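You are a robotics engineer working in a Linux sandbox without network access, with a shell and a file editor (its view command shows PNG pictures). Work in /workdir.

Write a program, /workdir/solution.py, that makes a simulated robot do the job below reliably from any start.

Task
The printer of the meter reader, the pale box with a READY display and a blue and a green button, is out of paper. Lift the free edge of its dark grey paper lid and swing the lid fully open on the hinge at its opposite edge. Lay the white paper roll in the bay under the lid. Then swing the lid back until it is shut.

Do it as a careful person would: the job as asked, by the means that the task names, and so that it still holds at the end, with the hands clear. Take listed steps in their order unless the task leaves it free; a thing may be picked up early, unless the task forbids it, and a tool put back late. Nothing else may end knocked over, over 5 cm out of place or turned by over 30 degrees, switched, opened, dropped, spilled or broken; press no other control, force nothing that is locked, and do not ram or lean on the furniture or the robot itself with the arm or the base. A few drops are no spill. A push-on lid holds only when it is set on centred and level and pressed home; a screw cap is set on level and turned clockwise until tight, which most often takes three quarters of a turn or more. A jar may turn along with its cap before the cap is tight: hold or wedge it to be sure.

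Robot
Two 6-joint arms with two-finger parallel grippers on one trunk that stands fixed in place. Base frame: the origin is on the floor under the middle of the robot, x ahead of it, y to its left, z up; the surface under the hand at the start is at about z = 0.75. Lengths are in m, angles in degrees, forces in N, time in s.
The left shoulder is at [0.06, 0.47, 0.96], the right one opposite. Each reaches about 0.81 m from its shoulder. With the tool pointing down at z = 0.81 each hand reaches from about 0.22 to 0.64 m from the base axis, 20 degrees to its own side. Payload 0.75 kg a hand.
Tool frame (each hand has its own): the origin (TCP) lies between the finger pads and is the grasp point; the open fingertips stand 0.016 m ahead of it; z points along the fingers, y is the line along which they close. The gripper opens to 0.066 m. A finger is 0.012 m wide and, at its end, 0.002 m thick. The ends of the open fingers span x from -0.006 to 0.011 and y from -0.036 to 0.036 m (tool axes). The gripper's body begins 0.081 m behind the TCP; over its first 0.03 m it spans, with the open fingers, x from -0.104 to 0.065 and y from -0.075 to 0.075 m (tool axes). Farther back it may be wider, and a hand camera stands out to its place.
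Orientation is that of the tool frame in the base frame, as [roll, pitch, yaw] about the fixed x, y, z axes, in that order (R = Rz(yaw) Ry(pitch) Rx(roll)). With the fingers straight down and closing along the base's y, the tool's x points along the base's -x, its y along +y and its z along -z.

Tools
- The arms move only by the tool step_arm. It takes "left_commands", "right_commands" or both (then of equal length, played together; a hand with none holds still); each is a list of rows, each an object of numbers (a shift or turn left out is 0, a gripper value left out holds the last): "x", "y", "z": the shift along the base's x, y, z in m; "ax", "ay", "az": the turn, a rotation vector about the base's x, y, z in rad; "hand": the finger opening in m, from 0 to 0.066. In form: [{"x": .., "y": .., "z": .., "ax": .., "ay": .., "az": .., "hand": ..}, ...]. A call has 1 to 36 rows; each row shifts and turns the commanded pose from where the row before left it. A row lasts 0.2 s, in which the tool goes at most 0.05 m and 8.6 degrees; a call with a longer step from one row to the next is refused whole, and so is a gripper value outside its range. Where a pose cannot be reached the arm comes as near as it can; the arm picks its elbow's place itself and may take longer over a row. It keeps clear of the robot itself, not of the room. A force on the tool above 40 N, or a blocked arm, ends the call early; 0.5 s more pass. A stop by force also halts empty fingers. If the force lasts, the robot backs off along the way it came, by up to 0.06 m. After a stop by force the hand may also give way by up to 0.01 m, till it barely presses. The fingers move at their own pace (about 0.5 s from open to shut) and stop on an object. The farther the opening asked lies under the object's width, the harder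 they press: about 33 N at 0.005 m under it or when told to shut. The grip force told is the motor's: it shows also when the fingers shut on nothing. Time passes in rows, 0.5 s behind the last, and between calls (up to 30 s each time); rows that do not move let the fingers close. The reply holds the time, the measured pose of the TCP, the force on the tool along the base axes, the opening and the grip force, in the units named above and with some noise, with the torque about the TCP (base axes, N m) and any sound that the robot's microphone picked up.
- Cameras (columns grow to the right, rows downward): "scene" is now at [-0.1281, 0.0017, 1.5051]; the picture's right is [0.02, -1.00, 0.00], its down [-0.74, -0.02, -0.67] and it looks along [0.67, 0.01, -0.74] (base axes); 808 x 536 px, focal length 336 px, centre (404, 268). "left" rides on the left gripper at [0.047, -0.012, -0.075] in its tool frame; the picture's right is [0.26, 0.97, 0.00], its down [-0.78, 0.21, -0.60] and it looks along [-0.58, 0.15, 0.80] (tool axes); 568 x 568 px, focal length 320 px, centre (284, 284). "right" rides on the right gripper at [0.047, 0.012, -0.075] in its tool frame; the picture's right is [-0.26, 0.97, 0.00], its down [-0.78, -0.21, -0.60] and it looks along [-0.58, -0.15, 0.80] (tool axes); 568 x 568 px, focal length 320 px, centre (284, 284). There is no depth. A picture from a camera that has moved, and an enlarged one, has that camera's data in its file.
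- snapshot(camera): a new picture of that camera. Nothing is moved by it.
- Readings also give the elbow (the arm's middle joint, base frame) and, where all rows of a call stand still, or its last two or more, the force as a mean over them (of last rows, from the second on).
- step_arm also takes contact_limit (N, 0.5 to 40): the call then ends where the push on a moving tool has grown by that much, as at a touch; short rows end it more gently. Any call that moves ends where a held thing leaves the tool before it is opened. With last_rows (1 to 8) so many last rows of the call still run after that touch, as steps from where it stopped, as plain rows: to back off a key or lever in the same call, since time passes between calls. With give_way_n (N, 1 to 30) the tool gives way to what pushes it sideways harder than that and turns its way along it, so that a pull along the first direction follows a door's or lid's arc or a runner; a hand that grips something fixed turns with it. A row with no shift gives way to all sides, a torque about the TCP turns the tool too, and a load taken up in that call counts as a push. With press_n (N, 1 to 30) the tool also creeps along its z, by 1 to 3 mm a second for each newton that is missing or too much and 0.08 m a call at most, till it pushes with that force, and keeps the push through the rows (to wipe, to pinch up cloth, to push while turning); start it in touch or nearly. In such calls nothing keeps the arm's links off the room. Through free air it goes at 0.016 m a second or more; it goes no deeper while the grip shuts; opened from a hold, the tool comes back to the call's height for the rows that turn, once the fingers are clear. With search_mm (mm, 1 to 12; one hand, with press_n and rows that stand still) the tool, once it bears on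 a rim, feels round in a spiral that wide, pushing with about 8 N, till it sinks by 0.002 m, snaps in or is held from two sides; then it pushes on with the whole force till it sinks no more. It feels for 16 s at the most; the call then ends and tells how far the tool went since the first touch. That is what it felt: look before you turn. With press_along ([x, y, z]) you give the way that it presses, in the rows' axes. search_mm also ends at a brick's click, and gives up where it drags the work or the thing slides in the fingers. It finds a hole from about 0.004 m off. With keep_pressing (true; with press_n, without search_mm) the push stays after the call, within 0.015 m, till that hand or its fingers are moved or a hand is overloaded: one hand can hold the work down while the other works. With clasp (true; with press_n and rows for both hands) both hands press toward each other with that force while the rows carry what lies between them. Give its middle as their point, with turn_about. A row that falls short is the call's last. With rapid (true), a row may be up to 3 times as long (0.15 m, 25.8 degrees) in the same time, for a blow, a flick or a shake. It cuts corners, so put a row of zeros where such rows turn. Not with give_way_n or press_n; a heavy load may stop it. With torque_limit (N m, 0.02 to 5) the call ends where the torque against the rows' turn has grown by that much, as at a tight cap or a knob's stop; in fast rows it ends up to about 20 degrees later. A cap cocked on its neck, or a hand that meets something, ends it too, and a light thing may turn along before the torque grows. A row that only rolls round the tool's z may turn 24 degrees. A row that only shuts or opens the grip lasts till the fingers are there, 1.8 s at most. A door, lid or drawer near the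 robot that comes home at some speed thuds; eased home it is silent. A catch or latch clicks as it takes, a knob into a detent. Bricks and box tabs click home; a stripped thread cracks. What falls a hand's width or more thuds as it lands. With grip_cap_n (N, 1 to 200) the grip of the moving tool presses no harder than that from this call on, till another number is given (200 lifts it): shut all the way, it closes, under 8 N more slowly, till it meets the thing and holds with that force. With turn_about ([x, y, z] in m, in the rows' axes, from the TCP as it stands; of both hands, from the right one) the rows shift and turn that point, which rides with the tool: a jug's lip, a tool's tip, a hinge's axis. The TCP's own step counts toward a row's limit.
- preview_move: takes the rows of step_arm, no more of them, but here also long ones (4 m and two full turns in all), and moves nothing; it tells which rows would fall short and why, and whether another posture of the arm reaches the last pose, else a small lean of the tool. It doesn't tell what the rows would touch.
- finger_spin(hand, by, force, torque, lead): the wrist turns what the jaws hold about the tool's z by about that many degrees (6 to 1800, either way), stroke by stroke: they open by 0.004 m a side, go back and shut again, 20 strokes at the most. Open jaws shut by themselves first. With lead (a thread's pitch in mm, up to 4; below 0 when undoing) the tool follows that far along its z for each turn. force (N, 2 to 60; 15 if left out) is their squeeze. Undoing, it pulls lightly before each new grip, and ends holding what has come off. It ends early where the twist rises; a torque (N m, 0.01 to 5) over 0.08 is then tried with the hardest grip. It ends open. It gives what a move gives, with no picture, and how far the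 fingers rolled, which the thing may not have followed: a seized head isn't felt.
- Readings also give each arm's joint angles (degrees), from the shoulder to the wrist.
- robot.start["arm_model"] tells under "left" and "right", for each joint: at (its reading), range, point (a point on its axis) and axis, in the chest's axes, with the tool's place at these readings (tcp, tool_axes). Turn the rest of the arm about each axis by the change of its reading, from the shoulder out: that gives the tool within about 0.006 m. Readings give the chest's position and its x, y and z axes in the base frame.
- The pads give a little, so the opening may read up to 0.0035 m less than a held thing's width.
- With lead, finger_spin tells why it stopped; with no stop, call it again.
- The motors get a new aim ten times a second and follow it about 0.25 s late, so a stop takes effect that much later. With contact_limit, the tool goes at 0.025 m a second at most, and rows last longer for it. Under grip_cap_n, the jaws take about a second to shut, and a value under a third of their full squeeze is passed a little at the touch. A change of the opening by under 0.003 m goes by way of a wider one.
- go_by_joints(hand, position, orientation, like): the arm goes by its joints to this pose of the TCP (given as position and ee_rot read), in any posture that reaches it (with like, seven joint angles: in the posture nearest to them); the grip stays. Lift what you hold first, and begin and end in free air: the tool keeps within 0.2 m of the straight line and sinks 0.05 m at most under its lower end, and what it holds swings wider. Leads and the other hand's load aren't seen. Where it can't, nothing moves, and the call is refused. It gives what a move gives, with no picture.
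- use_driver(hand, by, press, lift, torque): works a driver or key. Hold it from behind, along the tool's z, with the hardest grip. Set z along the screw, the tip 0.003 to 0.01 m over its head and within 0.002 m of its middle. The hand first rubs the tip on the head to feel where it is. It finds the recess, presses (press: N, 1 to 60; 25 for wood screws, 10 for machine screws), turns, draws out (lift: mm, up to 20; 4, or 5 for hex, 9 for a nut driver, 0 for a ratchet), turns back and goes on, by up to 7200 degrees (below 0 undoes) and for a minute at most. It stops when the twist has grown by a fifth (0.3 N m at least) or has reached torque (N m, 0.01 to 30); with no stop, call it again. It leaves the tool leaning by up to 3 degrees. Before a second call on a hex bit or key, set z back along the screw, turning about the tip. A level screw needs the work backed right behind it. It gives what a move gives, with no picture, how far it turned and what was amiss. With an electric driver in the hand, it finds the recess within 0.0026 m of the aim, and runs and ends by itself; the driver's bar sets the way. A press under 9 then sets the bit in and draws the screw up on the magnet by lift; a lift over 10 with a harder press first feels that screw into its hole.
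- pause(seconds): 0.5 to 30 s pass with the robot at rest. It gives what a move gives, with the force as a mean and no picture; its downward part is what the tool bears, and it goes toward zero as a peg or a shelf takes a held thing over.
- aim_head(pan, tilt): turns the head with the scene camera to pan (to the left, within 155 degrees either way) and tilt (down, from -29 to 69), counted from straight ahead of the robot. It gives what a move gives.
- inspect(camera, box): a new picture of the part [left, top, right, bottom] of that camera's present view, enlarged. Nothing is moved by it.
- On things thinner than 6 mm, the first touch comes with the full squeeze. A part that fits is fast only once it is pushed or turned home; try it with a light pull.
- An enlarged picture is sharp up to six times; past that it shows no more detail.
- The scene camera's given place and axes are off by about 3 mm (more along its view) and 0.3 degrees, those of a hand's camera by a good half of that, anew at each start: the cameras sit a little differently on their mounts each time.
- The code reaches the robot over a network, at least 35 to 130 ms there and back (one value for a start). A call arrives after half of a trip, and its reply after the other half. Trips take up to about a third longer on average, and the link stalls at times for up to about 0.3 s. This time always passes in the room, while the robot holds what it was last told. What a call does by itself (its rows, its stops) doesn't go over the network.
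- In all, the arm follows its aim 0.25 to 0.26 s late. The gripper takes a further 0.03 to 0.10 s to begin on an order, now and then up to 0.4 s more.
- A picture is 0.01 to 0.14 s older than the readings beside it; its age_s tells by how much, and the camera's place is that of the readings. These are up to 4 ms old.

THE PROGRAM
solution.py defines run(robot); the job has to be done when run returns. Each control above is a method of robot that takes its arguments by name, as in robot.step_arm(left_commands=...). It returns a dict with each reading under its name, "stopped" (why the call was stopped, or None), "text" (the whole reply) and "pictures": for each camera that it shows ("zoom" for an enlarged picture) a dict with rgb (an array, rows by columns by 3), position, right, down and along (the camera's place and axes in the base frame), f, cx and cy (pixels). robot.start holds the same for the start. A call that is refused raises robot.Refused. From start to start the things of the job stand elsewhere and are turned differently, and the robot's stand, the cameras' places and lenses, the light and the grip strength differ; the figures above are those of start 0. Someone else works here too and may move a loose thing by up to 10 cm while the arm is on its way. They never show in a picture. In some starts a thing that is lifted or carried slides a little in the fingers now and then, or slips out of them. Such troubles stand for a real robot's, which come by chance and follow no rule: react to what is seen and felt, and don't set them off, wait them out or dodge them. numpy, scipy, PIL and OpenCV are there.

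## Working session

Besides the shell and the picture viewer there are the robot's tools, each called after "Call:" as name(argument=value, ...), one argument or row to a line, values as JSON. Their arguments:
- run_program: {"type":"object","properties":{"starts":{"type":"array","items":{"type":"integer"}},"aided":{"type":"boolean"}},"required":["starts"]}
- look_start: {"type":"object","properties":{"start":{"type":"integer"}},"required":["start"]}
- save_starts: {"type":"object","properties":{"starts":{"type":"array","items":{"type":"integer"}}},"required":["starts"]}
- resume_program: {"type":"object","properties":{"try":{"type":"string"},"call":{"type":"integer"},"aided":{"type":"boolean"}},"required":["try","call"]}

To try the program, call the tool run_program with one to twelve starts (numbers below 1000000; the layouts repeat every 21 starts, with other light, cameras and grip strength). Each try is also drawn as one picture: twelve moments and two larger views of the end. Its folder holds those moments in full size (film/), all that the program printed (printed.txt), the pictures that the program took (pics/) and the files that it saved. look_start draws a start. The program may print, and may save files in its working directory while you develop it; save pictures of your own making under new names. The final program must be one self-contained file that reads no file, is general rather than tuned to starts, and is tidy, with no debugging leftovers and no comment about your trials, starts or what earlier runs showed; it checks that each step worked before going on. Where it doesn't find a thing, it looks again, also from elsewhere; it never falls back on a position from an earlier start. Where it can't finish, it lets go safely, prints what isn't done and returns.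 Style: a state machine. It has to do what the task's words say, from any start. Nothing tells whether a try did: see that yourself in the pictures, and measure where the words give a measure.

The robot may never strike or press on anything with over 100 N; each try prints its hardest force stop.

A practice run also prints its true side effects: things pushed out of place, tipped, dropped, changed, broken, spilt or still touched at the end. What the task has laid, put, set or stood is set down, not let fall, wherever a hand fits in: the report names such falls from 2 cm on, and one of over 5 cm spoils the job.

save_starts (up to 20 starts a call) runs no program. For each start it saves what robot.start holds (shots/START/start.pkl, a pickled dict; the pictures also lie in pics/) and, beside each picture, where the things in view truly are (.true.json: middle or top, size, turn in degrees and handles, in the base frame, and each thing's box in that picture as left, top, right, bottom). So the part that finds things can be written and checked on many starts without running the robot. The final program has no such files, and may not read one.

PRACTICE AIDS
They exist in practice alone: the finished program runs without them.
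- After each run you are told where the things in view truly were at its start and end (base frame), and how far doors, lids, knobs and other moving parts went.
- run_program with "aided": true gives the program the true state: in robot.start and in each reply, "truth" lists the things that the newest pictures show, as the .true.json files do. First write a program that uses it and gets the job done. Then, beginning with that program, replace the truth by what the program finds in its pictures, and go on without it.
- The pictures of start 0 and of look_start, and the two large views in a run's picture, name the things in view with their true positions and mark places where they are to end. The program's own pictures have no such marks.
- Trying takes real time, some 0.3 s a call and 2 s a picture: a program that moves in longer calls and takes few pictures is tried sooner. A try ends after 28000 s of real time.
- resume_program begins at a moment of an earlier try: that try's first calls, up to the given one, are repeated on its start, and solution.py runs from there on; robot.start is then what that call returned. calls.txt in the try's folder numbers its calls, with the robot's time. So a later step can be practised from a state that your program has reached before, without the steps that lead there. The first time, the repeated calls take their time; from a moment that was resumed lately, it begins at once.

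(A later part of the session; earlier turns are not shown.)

Call:
run_program(
  starts=[100,101,102,103,104,105,106,107,108,109,110,118],
)

```text
start 100: the program ran to its end; ended at 131 s after 55 calls; force stops 0; side effects: none; picture: runs/022_start100/film.png
truly, at the start (base frame, m): paper lid middle [0.62, 0.065, 0.835], turned to -0.0 degrees (shut 0.0, open 105.0); printer paper roll middle [0.257, 0.07, 0.771], turned -77.0 degrees; read button middle [0.529, 0.19, 0.788], slid to -0.0 (shut 0.0, open 0.004); print button middle [0.529, 0.14, 0.788], slid to -0.0 (shut 0.0, open 0.004); tester clamp lever middle [0.55, 0.439, 0.846], turned to 0.0 degrees (shut 0.0, open 90.0); meter reader middle [0.588, 0.18, 0.791], turned -90.0 degrees; bench scale tare button middle [0.504, -0.15, 0.769], slid to -0.0 (shut 0.0, open 0.002); tester clamp ram middle [0.55, 0.536, 0.807], slid to 0.0 (shut 0.0, open 0.017); ultrasonic water meter middle [0.538, -0.307, 0.803], turned -90.0 degrees; hand pump lever middle [0.715, 0.523, 0.982], turned to -0.0 degrees (shut 0.0, open 35.0); bench scale middle [0.59, -0.095, 0.759], turned -90.0 degrees
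truly, at the end (base frame, m): paper lid middle [0.621, 0.064, 0.835], turned to -0.0 degrees (shut 0.0, open 105.0); printer paper roll middle [0.624, 0.062, 0.801], turned 89.0 degrees; tester clamp lever middle [0.55, 0.439, 0.846], turned to 0.0 degrees (shut 0.0, open 90.0); spare meter lid middle [0.603, -0.495, 0.865], turned to -0.0 degrees (shut 0.0, open 265.0); tester clamp ram middle [0.55, 0.536, 0.807], slid to 0.0 (shut 0.0, open 0.017); ultrasonic water meter middle [0.538, -0.307, 0.803], turned -90.0 degrees; dial water meter middle [0.599, -0.495, 0.808], turned -90.0 degrees; large check weight middle [0.53, -0.65, 0.788], turned -90.0 degrees; hand pump lever middle [0.715, 0.523, 0.982], turned to -0.0 degrees (shut 0.0, open 35.0)
truly, parts that move: paper lid turns from 0 (shut) to 105 (open) degrees: -0 at the start, -0 to 105 on the way, -0 at the end; read button slides from 0 (shut) to 4 (open) mm: -0 at the start, -0 to -0 on the way, -0 at the end; print button slides from 0 (shut) to 4 (open) mm: -0 at the start, -0 to -0 on the way, -0 at the end; tester clamp lever turns from 0 (shut) to 90 (open) degrees: 0 at the start, 0 to 0 on the way, 0 at the end; bench scale tare button slides from 0 (shut) to 2 (open) mm: -0 at the start, -0 to -0 on the way, -0 at the end; tester clamp ram slides from 0 (shut) to 17 (open) mm: 0 at the start, 0 to 0 on the way, 0 at the end; hand pump lever turns from 0 (shut) to 35 (open) degrees: -0 at the start, -0 to -0 on the way, -0 at the end; spare meter lid turns from 0 (shut) to 265 (open) degrees: -0 at the start, -0 to -0 on the way, -0 at the end
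The roll lies in the bay and the lid is shut.

start 101: the program ran to its end; ended at 133 s after 55 calls; force stops 0; side effects: none; picture: runs/022_start101/film.png
truly, at the start (base frame, m): paper lid middle [0.62, 0.065, 0.835], turned to -0.0 degrees (shut 0.0, open 105.0); printer paper roll middle [0.241, 0.022, 0.771], turned -178.0 degrees; paper roll bay top [0.623, 0.065, 0.78], turned -90.0 degrees; read button middle [0.529, 0.19, 0.788], slid to -0.0 (shut 0.0, open 0.004); print button middle [0.529, 0.14, 0.788], slid to -0.0 (shut 0.0, open 0.004); meter reader middle [0.588, 0.18, 0.791], turned -90.0 degrees; tester clamp lever middle [0.55, 0.439, 0.846], turned to 0.0 degrees (shut 0.0, open 90.0); bench scale tare button middle [0.504, -0.15, 0.769], slid to -0.0 (shut 0.0, open 0.002); tester clamp ram middle [0.55, 0.536, 0.807], slid to 0.0 (shut 0.0, open 0.017)
truly, at the end (base frame, m): paper lid middle [0.62, 0.065, 0.835], turned to -0.0 degrees (shut 0.0, open 105.0); printer paper roll middle [0.625, 0.061, 0.801], turned 88.0 degrees; paper roll bay top [0.623, 0.065, 0.78], turned -90.0 degrees; tester clamp lever middle [0.55, 0.439, 0.846], turned to 0.0 degrees (shut 0.0, open 90.0); spare meter lid middle [0.603, -0.495, 0.865], turned to -0.0 degrees (shut 0.0, open 265.0); tester clamp ram middle [0.55, 0.536, 0.807], slid to 0.0 (shut 0.0, open 0.017); ultrasonic water meter middle [0.538, -0.307, 0.803], turned -90.0 degrees; dial water meter middle [0.599, -0.495, 0.808], turned -90.0 degrees; large check weight middle [0.53, -0.65, 0.788], turned -90.0 degrees; hand pump lever middle [0.715, 0.523, 0.982], turned to -0.0 degrees (shut 0.0, open 35.0)
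truly, parts that move: paper lid turns from 0 (shut) to 105 (open) degrees: -0 at the start, -0 to 105 on the way, -0 at the end; read button slides from 0 (shut) to 4 (open) mm: -0 at the start, -0 to -0 on the way, -0 at the end; print button slides from 0 (shut) to 4 (open) mm: -0 at the start, -0 to -0 on the way, -0 at the end; tester clamp lever turns from 0 (shut) to 90 (open) degrees: 0 at the start, 0 to 0 on the way, 0 at the end; bench scale tare button slides from 0 (shut) to 2 (open) mm: -0 at the start, -0 to -0 on the way, -0 at the end; tester clamp ram slides from 0 (shut) to 17 (open) mm: 0 at the start, 0 to 0 on the way, 0 at the end; hand pump lever turns from 0 (shut) to 35 (open) degrees: -0 at the start, -0 to -0 on the way, -0 at the end; spare meter lid turns from 0 (shut) to 265 (open) degrees: -0 at the start, -0 to -0 on the way, -0 at the end
The roll lies in the bay and the lid is shut.

start 102: the program ran to its end; ended at 158 s after 69 calls; force stops 0; side effects: none; picture: runs/022_start102/film.png
truly, at the start (base frame, m): paper lid middle [0.62, 0.115, 0.835], turned to -0.0 degrees (shut 0.0, open 105.0); printer paper roll middle [0.29, -0.06, 0.771], turned 34.0 degrees; print button middle [0.529, 0.19, 0.788], slid to -0.0 (shut 0.0, open 0.004); read button middle [0.529, 0.24, 0.788], slid to -0.0 (shut 0.0, open 0.004); bench scale tare button middle [0.504, -0.1, 0.769], slid to -0.0 (shut 0.0, open 0.002); ultrasonic water meter middle [0.538, -0.257, 0.803], turned -90.0 degrees; meter reader middle [0.588, 0.23, 0.791], turned -90.0 degrees; bench scale middle [0.59, -0.045, 0.759], turned -90.0 degrees; tester clamp lever middle [0.55, 0.49, 0.846], turned to 0.0 degrees (shut 0.0, open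 90.0); ultrasonic water meter middle [0.66, -0.257, 0.803], turned -90.0 degrees
truly, at the end (base frame, m): paper lid middle [0.62, 0.115, 0.835], turned to -0.0 degrees (shut 0.0, open 105.0); printer paper roll middle [0.625, 0.116, 0.801], turned 90.0 degrees; paper roll bay top [0.623, 0.115, 0.78], turned -90.0 degrees; tester clamp lever middle [0.55, 0.49, 0.846], turned to 0.0 degrees (shut 0.0, open 90.0); spare meter lid middle [0.603, -0.445, 0.865], turned to -0.0 degrees (shut 0.0, open 265.0); tester clamp ram middle [0.55, 0.586, 0.807], slid to 0.0 (shut 0.0, open 0.017); large check weight middle [0.53, -0.6, 0.788], turned -90.0 degrees; dial water meter middle [0.599, -0.445, 0.808], turned -90.0 degrees; ultrasonic water meter middle [0.538, -0.257, 0.803], turned -90.0 degrees; hand pump lever middle [0.715, 0.573, 0.982], turned to -0.0 degrees (shut 0.0, open 35.0); small check weight middle [0.53, -0.675, 0.782], turned -90.0 degrees; read button middle [0.529, 0.24, 0.788], slid to -0.0 (shut 0.0, open 0.004)
truly, parts that move: paper lid turns from 0 (shut) to 105 (open) degrees: -0 at the start, -0 to 105 on the way, -0 at the end; print button slides from 0 (shut) to 4 (open) mm: -0 at the start, -0 to -0 on the way, -0 at the end; read button slides from 0 (shut) to 4 (open) mm: -0 at the start, -0 to -0 on the way, -0 at the end; bench scale tare button slides from 0 (shut) to 2 (open) mm: -0 at the start, -0 to -0 on the way, -0 at the end; tester clamp lever turns from 0 (shut) to 90 (open) degrees: 0 at the start, 0 to 0 on the way, 0 at the end; tester clamp ram slides from 0 (shut) to 17 (open) mm: 0 at the start, 0 to 0 on the way, 0 at the end; hand pump lever turns from 0 (shut) to 35 (open) degrees: -0 at the start, -0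 to -0 on the way, -0 at the end; spare meter lid turns from 0 (shut) to 265 (open) degrees: -0 at the start, -0 to -0 on the way, -0 at the end
The roll lies in the bay and the lid is shut.

start 103: the program ran to its end; ended at 139 s after 55 calls; force stops 0; side effects: none; picture: runs/022_start103/film.png
truly, at the start (base frame, m): paper lid middle [0.62, 0.165, 0.835], turned to -0.0 degrees (shut 0.0, open 105.0); printer paper roll middle [0.418, -0.016, 0.771], turned -94.0 degrees; bench scale tare button middle [0.504, -0.05, 0.769], slid to -0.0 (shut 0.0, open 0.002); print button middle [0.529, 0.24, 0.788], slid to -0.0 (shut 0.0, open 0.004); read button middle [0.529, 0.29, 0.788], slid to -0.0 (shut 0.0, open 0.004); ultrasonic water meter middle [0.538, -0.207, 0.803], turned -90.0 degrees; bench scale middle [0.59, 0.005, 0.759], turned -90.0 degrees
truly, at the end (base frame, m): paper lid middle [0.62, 0.165, 0.835], turned to -0.0 degrees (shut 0.0, open 105.0); printer paper roll middle [0.625, 0.165, 0.801], turned -90.0 degrees; paper roll bay top [0.623, 0.165, 0.78], turned -90.0 degrees; tester clamp lever middle [0.55, 0.539, 0.846], turned to 0.0 degrees (shut 0.0, open 90.0); spare meter lid middle [0.603, -0.395, 0.865], turned to -0.0 degrees (shut 0.0, open 265.0); large check weight middle [0.53, -0.55, 0.788], turned -90.0 degrees; tester clamp ram middle [0.55, 0.636, 0.807], slid to 0.0 (shut 0.0, open 0.017); small check weight middle [0.53, -0.625, 0.782], turned -90.0 degrees; read button middle [0.529, 0.29, 0.788], slid to -0.0 (shut 0.0, open 0.004); dial water meter middle [0.599, -0.395, 0.808], turned -90.0 degrees; print button middle [0.529, 0.24, 0.788], slid to -0.0 (shut 0.0, open 0.004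)
truly, parts that move: paper lid turns from 0 (shut) to 105 (open) degrees: -0 at the start, -0 to 105 on the way, -0 at the end; bench scale tare button slides from 0 (shut) to 2 (open) mm: -0 at the start, -0 to -0 on the way, -0 at the end; print button slides from 0 (shut) to 4 (open) mm: -0 at the start, -0 to -0 on the way, -0 at the end; read button slides from 0 (shut) to 4 (open) mm: -0 at the start, -0 to -0 on the way, -0 at the end; tester clamp lever turns from 0 (shut) to 90 (open) degrees: 0 at the start, 0 to 0 on the way, 0 at the end; tester clamp ram slides from 0 (shut) to 17 (open) mm: 0 at the start, 0 to 0 on the way, 0 at the end; spare meter lid turns from 0 (shut) to 265 (open) degrees: -0 at the start, -0 to -0 on the way, -0 at the end
The roll lies in the bay and the lid is shut.

start 104: the program ran to its end; ended at 140 s after 56 calls; force stops 0; side effects: none; picture: runs/022_start104/film.png
truly, at the start (base frame, m): paper lid middle [0.62, 0.115, 0.835], turned to -0.0 degrees (shut 0.0, open 105.0); printer paper roll middle [0.364, 0.177, 0.771], turned -54.0 degrees; paper roll bay top [0.623, 0.115, 0.78], turned -90.0 degrees; bench scale tare button middle [0.504, -0.1, 0.769], slid to -0.0 (shut 0.0, open 0.002); print button middle [0.529, 0.19, 0.788], slid to -0.0 (shut 0.0, open 0.004); read button middle [0.529, 0.24, 0.788], slid to -0.0 (shut 0.0, open 0.004); ultrasonic water meter middle [0.538, -0.257, 0.803], turned -90.0 degrees; bench scale middle [0.59, -0.045, 0.759], turned -90.0 degrees
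truly, at the end (base frame, m): paper lid middle [0.62, 0.115, 0.835], turned to -0.0 degrees (shut 0.0, open 105.0); printer paper roll middle [0.624, 0.116, 0.801], turned 89.0 degrees; tester clamp lever middle [0.55, 0.49, 0.846], turned to 0.0 degrees (shut 0.0, open 90.0); spare meter lid middle [0.603, -0.445, 0.865], turned to -0.0 degrees (shut 0.0, open 265.0); tester clamp ram middle [0.55, 0.586, 0.807], slid to 0.0 (shut 0.0, open 0.017); large check weight middle [0.53, -0.6, 0.788], turned -90.0 degrees; dial water meter middle [0.599, -0.445, 0.808], turned -90.0 degrees; ultrasonic water meter middle [0.538, -0.257, 0.803], turned -90.0 degrees; hand pump lever middle [0.715, 0.573, 0.982], turned to -0.0 degrees (shut 0.0, open 35.0); small check weight middle [0.53, -0.675, 0.782], turned -90.0 degrees; read button middle [0.529, 0.24, 0.788], slid to -0.0 (shut 0.0, open 0.004)
truly, parts that move: paper lid turns from 0 (shut) to 105 (open) degrees: -0 at the start, -0 to 105 on the way, -0 at the end; bench scale tare button slides from 0 (shut) to 2 (open) mm: -0 at the start, -0 to -0 on the way, -0 at the end; print button slides from 0 (shut) to 4 (open) mm: -0 at the start, -0 to -0 on the way, -0 at the end; read button slides from 0 (shut) to 4 (open) mm: -0 at the start, -0 to -0 on the way, -0 at the end; tester clamp lever turns from 0 (shut) to 90 (open) degrees: 0 at the start, 0 to 0 on the way, 0 at the end; tester clamp ram slides from 0 (shut) to 17 (open) mm: 0 at the start, 0 to 0 on the way, 0 at the end; hand pump lever turns from 0 (shut) to 35 (open) degrees: -0 at the start, -0 to -0 on the way, -0 at the end; spare meter lid turns from 0 (shut) to 265 (open) degrees: -0 at the start, -0 to -0 on the way, -0 at the end
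The roll lies in the bay and the lid is shut.

start 105: the program ran to its end; ended at 130 s after 55 calls; force stops 0; side effects: none; picture: runs/022_start105/film.png
truly, at the start (base frame, m): paper lid middle [0.62, 0.065, 0.835], turned to -0.0 degrees (shut 0.0, open 105.0); printer paper roll middle [0.274, -0.033, 0.771], turned -132.0 degrees; bench scale tare button middle [0.504, -0.15, 0.769], slid to -0.0 (shut 0.0, open 0.002); print button middle [0.529, 0.14, 0.788], slid to -0.0 (shut 0.0, open 0.004); read button middle [0.529, 0.19, 0.788], slid to -0.0 (shut 0.0, open 0.004); ultrasonic water meter middle [0.538, -0.307, 0.803], turned -90.0 degrees; bench scale middle [0.59, -0.095, 0.759], turned -90.0 degrees
truly, at the end (base frame, m): paper lid middle [0.62, 0.065, 0.835], turned to -0.0 degrees (shut 0.0, open 105.0); printer paper roll middle [0.623, 0.064, 0.801], turned 90.0 degrees; paper roll bay top [0.623, 0.065, 0.78], turned -90.0 degrees; tester clamp lever middle [0.55, 0.44, 0.846], turned to 0.0 degrees (shut 0.0, open 90.0); spare meter lid middle [0.603, -0.495, 0.865], turned to -0.0 degrees (shut 0.0, open 265.0); tester clamp ram middle [0.55, 0.536, 0.807], slid to 0.0 (shut 0.0, open 0.017); ultrasonic water meter middle [0.538, -0.307, 0.803], turned -90.0 degrees; dial water meter middle [0.599, -0.495, 0.808], turned -90.0 degrees; large check weight middle [0.53, -0.65, 0.788], turned -90.0 degrees; hand pump lever middle [0.715, 0.523, 0.982], turned to -0.0 degrees (shut 0.0, open 35.0)
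truly, parts that move: paper lid turns from 0 (shut) to 105 (open) degrees: -0 at the start, -0 to 105 on the way, -0 at the end; bench scale tare button slides from 0 (shut) to 2 (open) mm: -0 at the start, -0 to -0 on the way, -0 at the end; print button slides from 0 (shut) to 4 (open) mm: -0 at the start, -0 to -0 on the way, -0 at the end; read button slides from 0 (shut) to 4 (open) mm: -0 at the start, -0 to -0 on the way, -0 at the end; tester clamp lever turns from 0 (shut) to 90 (open) degrees: 0 at the start, 0 to 0 on the way, 0 at the end; tester clamp ram slides from 0 (shut) to 17 (open) mm: 0 at the start, 0 to 0 on the way, 0 at the end; tester rubber blanking pad slides from 0 (shut) to 3 (open) mm: 0 at the start, 0 to 0 on the way, 0 at the end; hand pump lever turns from 0 (shut) to 35 (open) degrees: -0 at the start, -0 to -0 on the way, -0 at the end
The roll lies in the bay and the lid is shut.

start 106: the program ran to its end; ended at 126 s after 54 calls; force stops 0; side effects: none; picture: runs/022_start106/film.png
truly, at the start (base frame, m): paper lid middle [0.62, 0.065, 0.835], turned to -0.0 degrees (shut 0.0, open 105.0); printer paper roll middle [0.371, 0.147, 0.771], turned -178.0 degrees; bench scale tare button middle [0.504, -0.15, 0.769], slid to -0.0 (shut 0.0, open 0.002); read button middle [0.529, 0.19, 0.788], slid to -0.0 (shut 0.0, open 0.004); print button middle [0.529, 0.14, 0.788], slid to -0.0 (shut 0.0, open 0.004); ultrasonic water meter middle [0.538, -0.307, 0.803], turned -90.0 degrees; bench scale middle [0.59, -0.095, 0.759], turned -90.0 degrees
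truly, at the end (base frame, m): paper lid middle [0.621, 0.065, 0.835], turned to -0.0 degrees (shut 0.0, open 105.0); printer paper roll middle [0.626, 0.063, 0.801], turned 90.0 degrees; paper roll bay top [0.623, 0.065, 0.78], turned -90.0 degrees; tester clamp lever middle [0.55, 0.439, 0.846], turned to 0.0 degrees (shut 0.0, open 90.0); spare meter lid middle [0.603, -0.495, 0.865], turned to -0.0 degrees (shut 0.0, open 265.0); tester clamp ram middle [0.55, 0.536, 0.807], slid to 0.0 (shut 0.0, open 0.017); ultrasonic water meter middle [0.538, -0.307, 0.803], turned -90.0 degrees; dial water meter middle [0.599, -0.495, 0.808], turned -90.0 degrees; large check weight middle [0.53, -0.65, 0.788], turned -90.0 degrees; hand pump lever middle [0.715, 0.523, 0.982], turned to -0.0 degrees (shut 0.0, open 35.0)
truly, parts that move: paper lid turns from 0 (shut) to 105 (open) degrees: -0 at the start, -0 to 105 on the way, -0 at the end; bench scale tare button slides from 0 (shut) to 2 (open) mm: -0 at the start, -0 to -0 on the way, -0 at the end; read button slides from 0 (shut) to 4 (open) mm: -0 at the start, -0 to -0 on the way, -0 at the end; print button slides from 0 (shut) to 4 (open) mm: -0 at the start, -0 to -0 on the way, -0 at the end; tester clamp lever turns from 0 (shut) to 90 (open) degrees: 0 at the start, 0 to 0 on the way, 0 at the end; tester clamp ram slides from 0 (shut) to 17 (open) mm: 0 at the start, 0 to 0 on the way, 0 at the end; hand pump lever turns from 0 (shut) to 35 (open) degrees: -0 at the start, -0 to -0 on the way, -0 at the end; spare meter lid turns from 0 (shut) to 265 (open) degrees: -0 at the start, -0 to -0 on the way, -0 at the end
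The roll lies in the bay and the lid is shut.

start 107: the program ran to its end; ended at 133 s after 55 calls; force stops 0; side effects: none; picture: runs/022_start107/film.png
truly, at the start (base frame, m): paper lid middle [0.62, 0.065, 0.835], turned to -0.0 degrees (shut 0.0, open 105.0); printer paper roll middle [0.23, -0.046, 0.771], turned 77.0 degrees; print button middle [0.529, 0.14, 0.788], slid to -0.0 (shut 0.0, open 0.004); read button middle [0.529, 0.19, 0.788], slid to -0.0 (shut 0.0, open 0.004); bench scale tare button middle [0.504, -0.15, 0.769], slid to -0.0 (shut 0.0, open 0.002); meter reader middle [0.588, 0.18, 0.791], turned -90.0 degrees; ultrasonic water meter middle [0.538, -0.307, 0.803], turned -90.0 degrees; tester clamp lever middle [0.55, 0.439, 0.846], turned to 0.0 degrees (shut 0.0, open 90.0)
truly, at the end (base frame, m): paper lid middle [0.62, 0.065, 0.835], turned to -0.0 degrees (shut 0.0, open 105.0); printer paper roll middle [0.625, 0.065, 0.801], turned 90.0 degrees; paper roll bay top [0.623, 0.065, 0.78], turned -90.0 degrees; tester clamp lever middle [0.55, 0.439, 0.846], turned to 0.0 degrees (shut 0.0, open 90.0); spare meter lid middle [0.603, -0.495, 0.865], turned to -0.0 degrees (shut 0.0, open 265.0); tester clamp ram middle [0.55, 0.536, 0.807], slid to 0.0 (shut 0.0, open 0.017); ultrasonic water meter middle [0.538, -0.307, 0.803], turned -90.0 degrees; dial water meter middle [0.599, -0.495, 0.808], turned -90.0 degrees; large check weight middle [0.53, -0.65, 0.788], turned -90.0 degrees; hand pump lever middle [0.715, 0.523, 0.982], turned to -0.0 degrees (shut 0.0, open 35.0)
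truly, parts that move: paper lid turns from 0 (shut) to 105 (open) degrees: -0 at the start, -0 to 105 on the way, -0 at the end; print button slides from 0 (shut) to 4 (open) mm: -0 at the start, -0 to -0 on the way, -0 at the end; read button slides from 0 (shut) to 4 (open) mm: -0 at the start, -0 to -0 on the way, -0 at the end; bench scale tare button slides from 0 (shut) to 2 (open) mm: -0 at the start, -0 to -0 on the way, -0 at the end; tester clamp lever turns from 0 (shut) to 90 (open) degrees: 0 at the start, 0 to 0 on the way, 0 at the end; tester clamp ram slides from 0 (shut) to 17 (open) mm: 0 at the start, 0 to 0 on the way, 0 at the end; hand pump lever turns from 0 (shut) to 35 (open) degrees: -0 at the start, -0 to -0 on the way, -0 at the end; spare meter lid turns from 0 (shut) to 265 (open) degrees: -0 at the start, -0 to -0 on the way, -0 at the end
The roll lies in the bay and the lid is shut.

start 108: the program ran to its end; ended at 135 s after 56 calls; force stops 0; side effects: none; picture: runs/022_start108/film.png
truly, at the start (base frame, m): paper lid middle [0.62, 0.065, 0.835], turned to -0.0 degrees (shut 0.0, open 105.0); printer paper roll middle [0.274, -0.048, 0.771], turned 141.0 degrees; bench scale tare button middle [0.504, -0.15, 0.769], slid to -0.0 (shut 0.0, open 0.002); print button middle [0.529, 0.14, 0.788], slid to -0.0 (shut 0.0, open 0.004); read button middle [0.529, 0.19, 0.788], slid to -0.0 (shut 0.0, open 0.004)
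truly, at the end (base frame, m): paper lid middle [0.621, 0.065, 0.835], turned to -0.0 degrees (shut 0.0, open 105.0); printer paper roll middle [0.625, 0.064, 0.801], turned -90.0 degrees; paper roll bay top [0.623, 0.065, 0.78], turned -90.0 degrees; tester clamp lever middle [0.55, 0.44, 0.846], turned to 0.0 degrees (shut 0.0, open 90.0); spare meter lid middle [0.603, -0.495, 0.865], turned to -0.0 degrees (shut 0.0, open 265.0); tester clamp ram middle [0.55, 0.536, 0.807], slid to 0.0 (shut 0.0, open 0.017); ultrasonic water meter middle [0.538, -0.307, 0.803], turned -90.0 degrees; dial water meter middle [0.599, -0.495, 0.808], turned -90.0 degrees; large check weight middle [0.53, -0.65, 0.788], turned -90.0 degrees; hand pump lever middle [0.715, 0.523, 0.982], turned to -0.0 degrees (shut 0.0, open 35.0)
truly, parts that move: paper lid turns from 0 (shut) to 105 (open) degrees: -0 at the start, -0 to 105 on the way, -0 at the end; bench scale tare button slides from 0 (shut) to 2 (open) mm: -0 at the start, -0 to -0 on the way, -0 at the end; print button slides from 0 (shut) to 4 (open) mm: -0 at the start, -0 to -0 on the way, -0 at the end; read button slides from 0 (shut) to 4 (open) mm: -0 at the start, -0 to -0 on the way, -0 at the end; tester clamp lever turns from 0 (shut) to 90 (open) degrees: 0 at the start, 0 to 0 on the way, 0 at the end; tester clamp ram slides from 0 (shut) to 17 (open) mm: 0 at the start, 0 to 0 on the way, 0 at the end; hand pump lever turns from 0 (shut) to 35 (open) degrees: -0 at the start, -0 to -0 on the way, -0 at the end; spare meter lid turns from 0 (shut) to 265 (open) degrees: -0 at the start, -0 to -0 on the way, -0 at the end
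The roll lies in the bay and the lid is shut.

start 109: the program ran to its end; ended at 129 s after 55 calls; force stops 0; side effects: none; picture: runs/022_start109/film.png
truly, at the start (base frame, m): paper lid middle [0.62, 0.065, 0.835], turned to -0.0 degrees (shut 0.0, open 105.0); printer paper roll middle [0.325, 0.08, 0.771], turned -162.0 degrees; bench scale tare button middle [0.504, -0.15, 0.769], slid to -0.0 (shut 0.0, open 0.002); ultrasonic water meter middle [0.538, -0.307, 0.803], turned -90.0 degrees; read button middle [0.529, 0.19, 0.788], slid to -0.0 (shut 0.0, open 0.004); print button middle [0.529, 0.14, 0.788], slid to -0.0 (shut 0.0, open 0.004); bench scale middle [0.59, -0.095, 0.759], turned -90.0 degrees; meter reader middle [0.588, 0.18, 0.791], turned -90.0 degrees; tester clamp lever middle [0.55, 0.44, 0.846], turned to 0.0 degrees (shut 0.0, open 90.0); ultrasonic water meter middle [0.66, -0.307, 0.803], turned -90.0 degrees
truly, at the end (base frame, m): paper lid middle [0.621, 0.064, 0.835], turned to -0.0 degrees (shut 0.0, open 105.0); printer paper roll middle [0.624, 0.063, 0.801], turned 90.0 degrees; paper roll bay top [0.624, 0.064, 0.78], turned -90.0 degrees; tester clamp lever middle [0.55, 0.44, 0.846], turned to 0.0 degrees (shut 0.0, open 90.0); spare meter lid middle [0.603, -0.495, 0.865], turned to -0.0 degrees (shut 0.0, open 265.0); tester clamp ram middle [0.55, 0.536, 0.807], slid to 0.0 (shut 0.0, open 0.017); ultrasonic water meter middle [0.538, -0.307, 0.803], turned -90.0 degrees; dial water meter middle [0.599, -0.495, 0.808], turned -90.0 degrees; large check weight middle [0.53, -0.65, 0.788], turned -90.0 degrees; hand pump lever middle [0.715, 0.523, 0.982], turned to -0.0 degrees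 (shut 0.0, open 35.0)
truly, parts that move: paper lid turns from 0 (shut) to 105 (open) degrees: -0 at the start, -0 to 105 on the way, -0 at the end; bench scale tare button slides from 0 (shut) to 2 (open) mm: -0 at the start, -0 to -0 on the way, -0 at the end; read button slides from 0 (shut) to 4 (open) mm: -0 at the start, -0 to -0 on the way, -0 at the end; print button slides from 0 (shut) to 4 (open) mm: -0 at the start, -0 to -0 on the way, -0 at the end; tester clamp lever turns from 0 (shut) to 90 (open) degrees: 0 at the start, 0 to 0 on the way, 0 at the end; tester clamp ram slides from 0 (shut) to 17 (open) mm: 0 at the start, 0 to 0 on the way, 0 at the end; hand pump lever turns from 0 (shut) to 35 (open) degrees: -0 at the start, -0 to -0 on the way, -0 at the end; spare meter lid turns from 0 (shut) to 265 (open) degrees: -0 at the start, -0 to -0 on the way, -0 at the end
The roll lies in the bay and the lid is shut.

start 110: the program ran to its end; ended at 134 s after 56 calls; force stops 0; side effects: none; picture: runs/022_start110/film.png
truly, at the start (base frame, m): paper lid middle [0.62, 0.065, 0.835], turned to -0.0 degrees (shut 0.0, open 105.0); printer paper roll middle [0.27, 0.005, 0.771], turned 169.0 degrees; read button middle [0.529, 0.19, 0.788], slid to -0.0 (shut 0.0, open 0.004); print button middle [0.529, 0.14, 0.788], slid to -0.0 (shut 0.0, open 0.004); bench scale tare button middle [0.504, -0.15, 0.769], slid to -0.0 (shut 0.0, open 0.002); tester clamp lever middle [0.55, 0.44, 0.846], turned to 0.0 degrees (shut 0.0, open 90.0); meter reader middle [0.588, 0.18, 0.791], turned -90.0 degrees; ultrasonic water meter middle [0.538, -0.307, 0.803], turned -90.0 degrees; bench scale middle [0.59, -0.095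, 0.759], turned -90.0 degrees; tester clamp ram middle [0.55, 0.536, 0.807], slid to 0.0 (shut 0.0, open 0.017); hand pump lever middle [0.715, 0.523, 0.982], turned to -0.0 degrees (shut 0.0, open 35.0)
truly, at the end (base frame, m): paper lid middle [0.62, 0.065, 0.835], turned to -0.0 degrees (shut 0.0, open 105.0); printer paper roll middle [0.624, 0.064, 0.801], turned -90.0 degrees; paper roll bay top [0.623, 0.065, 0.78], turned -90.0 degrees; tester clamp lever middle [0.55, 0.44, 0.846], turned to 0.0 degrees (shut 0.0, open 90.0); spare meter lid middle [0.603, -0.495, 0.865], turned to -0.0 degrees (shut 0.0, open 265.0); tester clamp ram middle [0.55, 0.536, 0.807], slid to 0.0 (shut 0.0, open 0.017); ultrasonic water meter middle [0.538, -0.307, 0.803], turned -90.0 degrees; dial water meter middle [0.599, -0.495, 0.808], turned -90.0 degrees; large check weight middle [0.53, -0.65, 0.788], turned -90.0 degrees; hand pump lever middle [0.715, 0.523, 0.982], turned to -0.0 degrees (shut 0.0, open 35.0)
truly, parts that move: paper lid turns from 0 (shut) to 105 (open) degrees: -0 at the start, -0 to 105 on the way, -0 at the end; read button slides from 0 (shut) to 4 (open) mm: -0 at the start, -0 to -0 on the way, -0 at the end; print button slides from 0 (shut) to 4 (open) mm: -0 at the start, -0 to -0 on the way, -0 at the end; bench scale tare button slides from 0 (shut) to 2 (open) mm: -0 at the start, -0 to -0 on the way, -0 at the end; tester clamp lever turns from 0 (shut) to 90 (open) degrees: 0 at the start, 0 to 0 on the way, 0 at the end; tester clamp ram slides from 0 (shut) to 17 (open) mm: 0 at the start, 0 to 0 on the way, 0 at the end; hand pump lever turns from 0 (shut) to 35 (open) degrees: -0 at the start, -0 to -0 on the way, -0 at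 the end; spare meter lid turns from 0 (shut) to 265 (open) degrees: -0 at the start, -0 to -0 on the way, -0 at the end
The roll lies in the bay and the lid is shut.

start 118: the program ran to its end; ended at 156 s after 66 calls; force stops 0; side effects: none; picture: runs/022_start118/film.png
truly, at the start (base frame, m): paper lid middle [0.392, 0.484, 0.836], turned to -0.0 degrees (shut 0.0, open 105.0); printer paper roll middle [0.219, 0.18, 0.771], turned 130.0 degrees; paper roll bay top [0.394, 0.486, 0.781], turned -45.0 degrees; read button middle [0.24, 0.508, 0.788], slid to -0.0 (shut 0.0, open 0.004); print button middle [0.275, 0.473, 0.788], slid to -0.0 (shut 0.0, open 0.004); meter reader middle [0.288, 0.542, 0.791], turned -45.0 degrees; tester clamp lever middle [0.078, 0.7, 0.846], turned to 0.0 degrees (shut 0.0, open 90.0); worn fibre washer middle [0.315, 0.73, 0.755], turned -45.0 degrees; scrap dish middle [0.332, 0.735, 0.763], turned -45.0 degrees; bench scale middle [0.484, 0.35, 0.759], turned -45.0 degrees; worn fibre washer middle [0.337, 0.753, 0.755], turned -45.0 degrees; tester clamp ram middle [0.01, 0.768, 0.807], slid to 0.0 (shut 0.0, open 0.017); tester rubber blanking pad middle [-0.005, 0.783, 0.807], slid to 0.0 (shut 0.0, open 0.003); test record pad middle [0.527, 0.604, 0.754], turned -45.0 degrees; hand pump lever middle [0.136, 0.875, 0.982], turned to -0.0 degrees (shut 0.0, open 35.0); meter reader cord middle [0.473, 0.736, 0.772]
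truly, at the end (base frame, m): paper lid middle [0.392, 0.484, 0.836], turned to -0.0 degrees (shut 0.0, open 105.0); printer paper roll middle [0.396, 0.488, 0.802], turned 135.0 degrees; paper roll bay top [0.394, 0.486, 0.781], turned -45.0 degrees; print button middle [0.275, 0.473, 0.788], slid to -0.0 (shut 0.0, open 0.004); read button middle [0.24, 0.508, 0.788], slid to -0.0 (shut 0.0, open 0.004); meter reader middle [0.288, 0.542, 0.791], turned -45.0 degrees; bench scale middle [0.484, 0.35, 0.759], turned -45.0 degrees; tester clamp lever middle [0.078, 0.7, 0.846], turned to 0.0 degrees (shut 0.0, open 90.0); bench scale tare button middle [0.462, 0.25, 0.769], slid to -0.0 (shut 0.0, open 0.002); worn fibre washer middle [0.345, 0.723, 0.755], turned -45.0 degrees; worn fibre washer middle [0.315, 0.73, 0.755], turned -45.0 degrees; scrap dish middle [0.332, 0.735, 0.763], turned -45.0 degrees; test record pad middle [0.527, 0.604, 0.754], turned -45.0 degrees; ink pad middle [0.587, 0.495, 0.756], turned -45.0 degrees; worn fibre washer middle [0.337, 0.753, 0.755], turned -45.0 degrees
truly, parts that move: paper lid turns from 0 (shut) to 105 (open) degrees: -0 at the start, -0 to 105 on the way, -0 at the end; read button slides from 0 (shut) to 4 (open) mm: -0 at the start, -0 to -0 on the way, -0 at the end; print button slides from 0 (shut) to 4 (open) mm: -0 at the start, -0 to -0 on the way, -0 at the end; tester clamp lever turns from 0 (shut) to 90 (open) degrees: 0 at the start, 0 to 0 on the way, 0 at the end; tester clamp ram slides from 0 (shut) to 17 (open) mm: 0 at the start, 0 to 0 on the way, 0 at the end; tester rubber blanking pad slides from 0 (shut) to 3 (open) mm: 0 at the start, 0 to 0 on the way, 0 at the end; hand pump lever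 turns from 0 (shut) to 35 (open) degrees: -0 at the start, -0 to -0 on the way, -0 at the end; bench scale tare button slides from 0 (shut) to 2 (open) mm: -0 at the start, -0 to -0 on the way, -0 at the end
pick_roll was interrupted: stopped in row 4 (left hand): the held thing left the tool; the commanded pose is now the measured one
The roll lies in the bay and the lid is shut.
```

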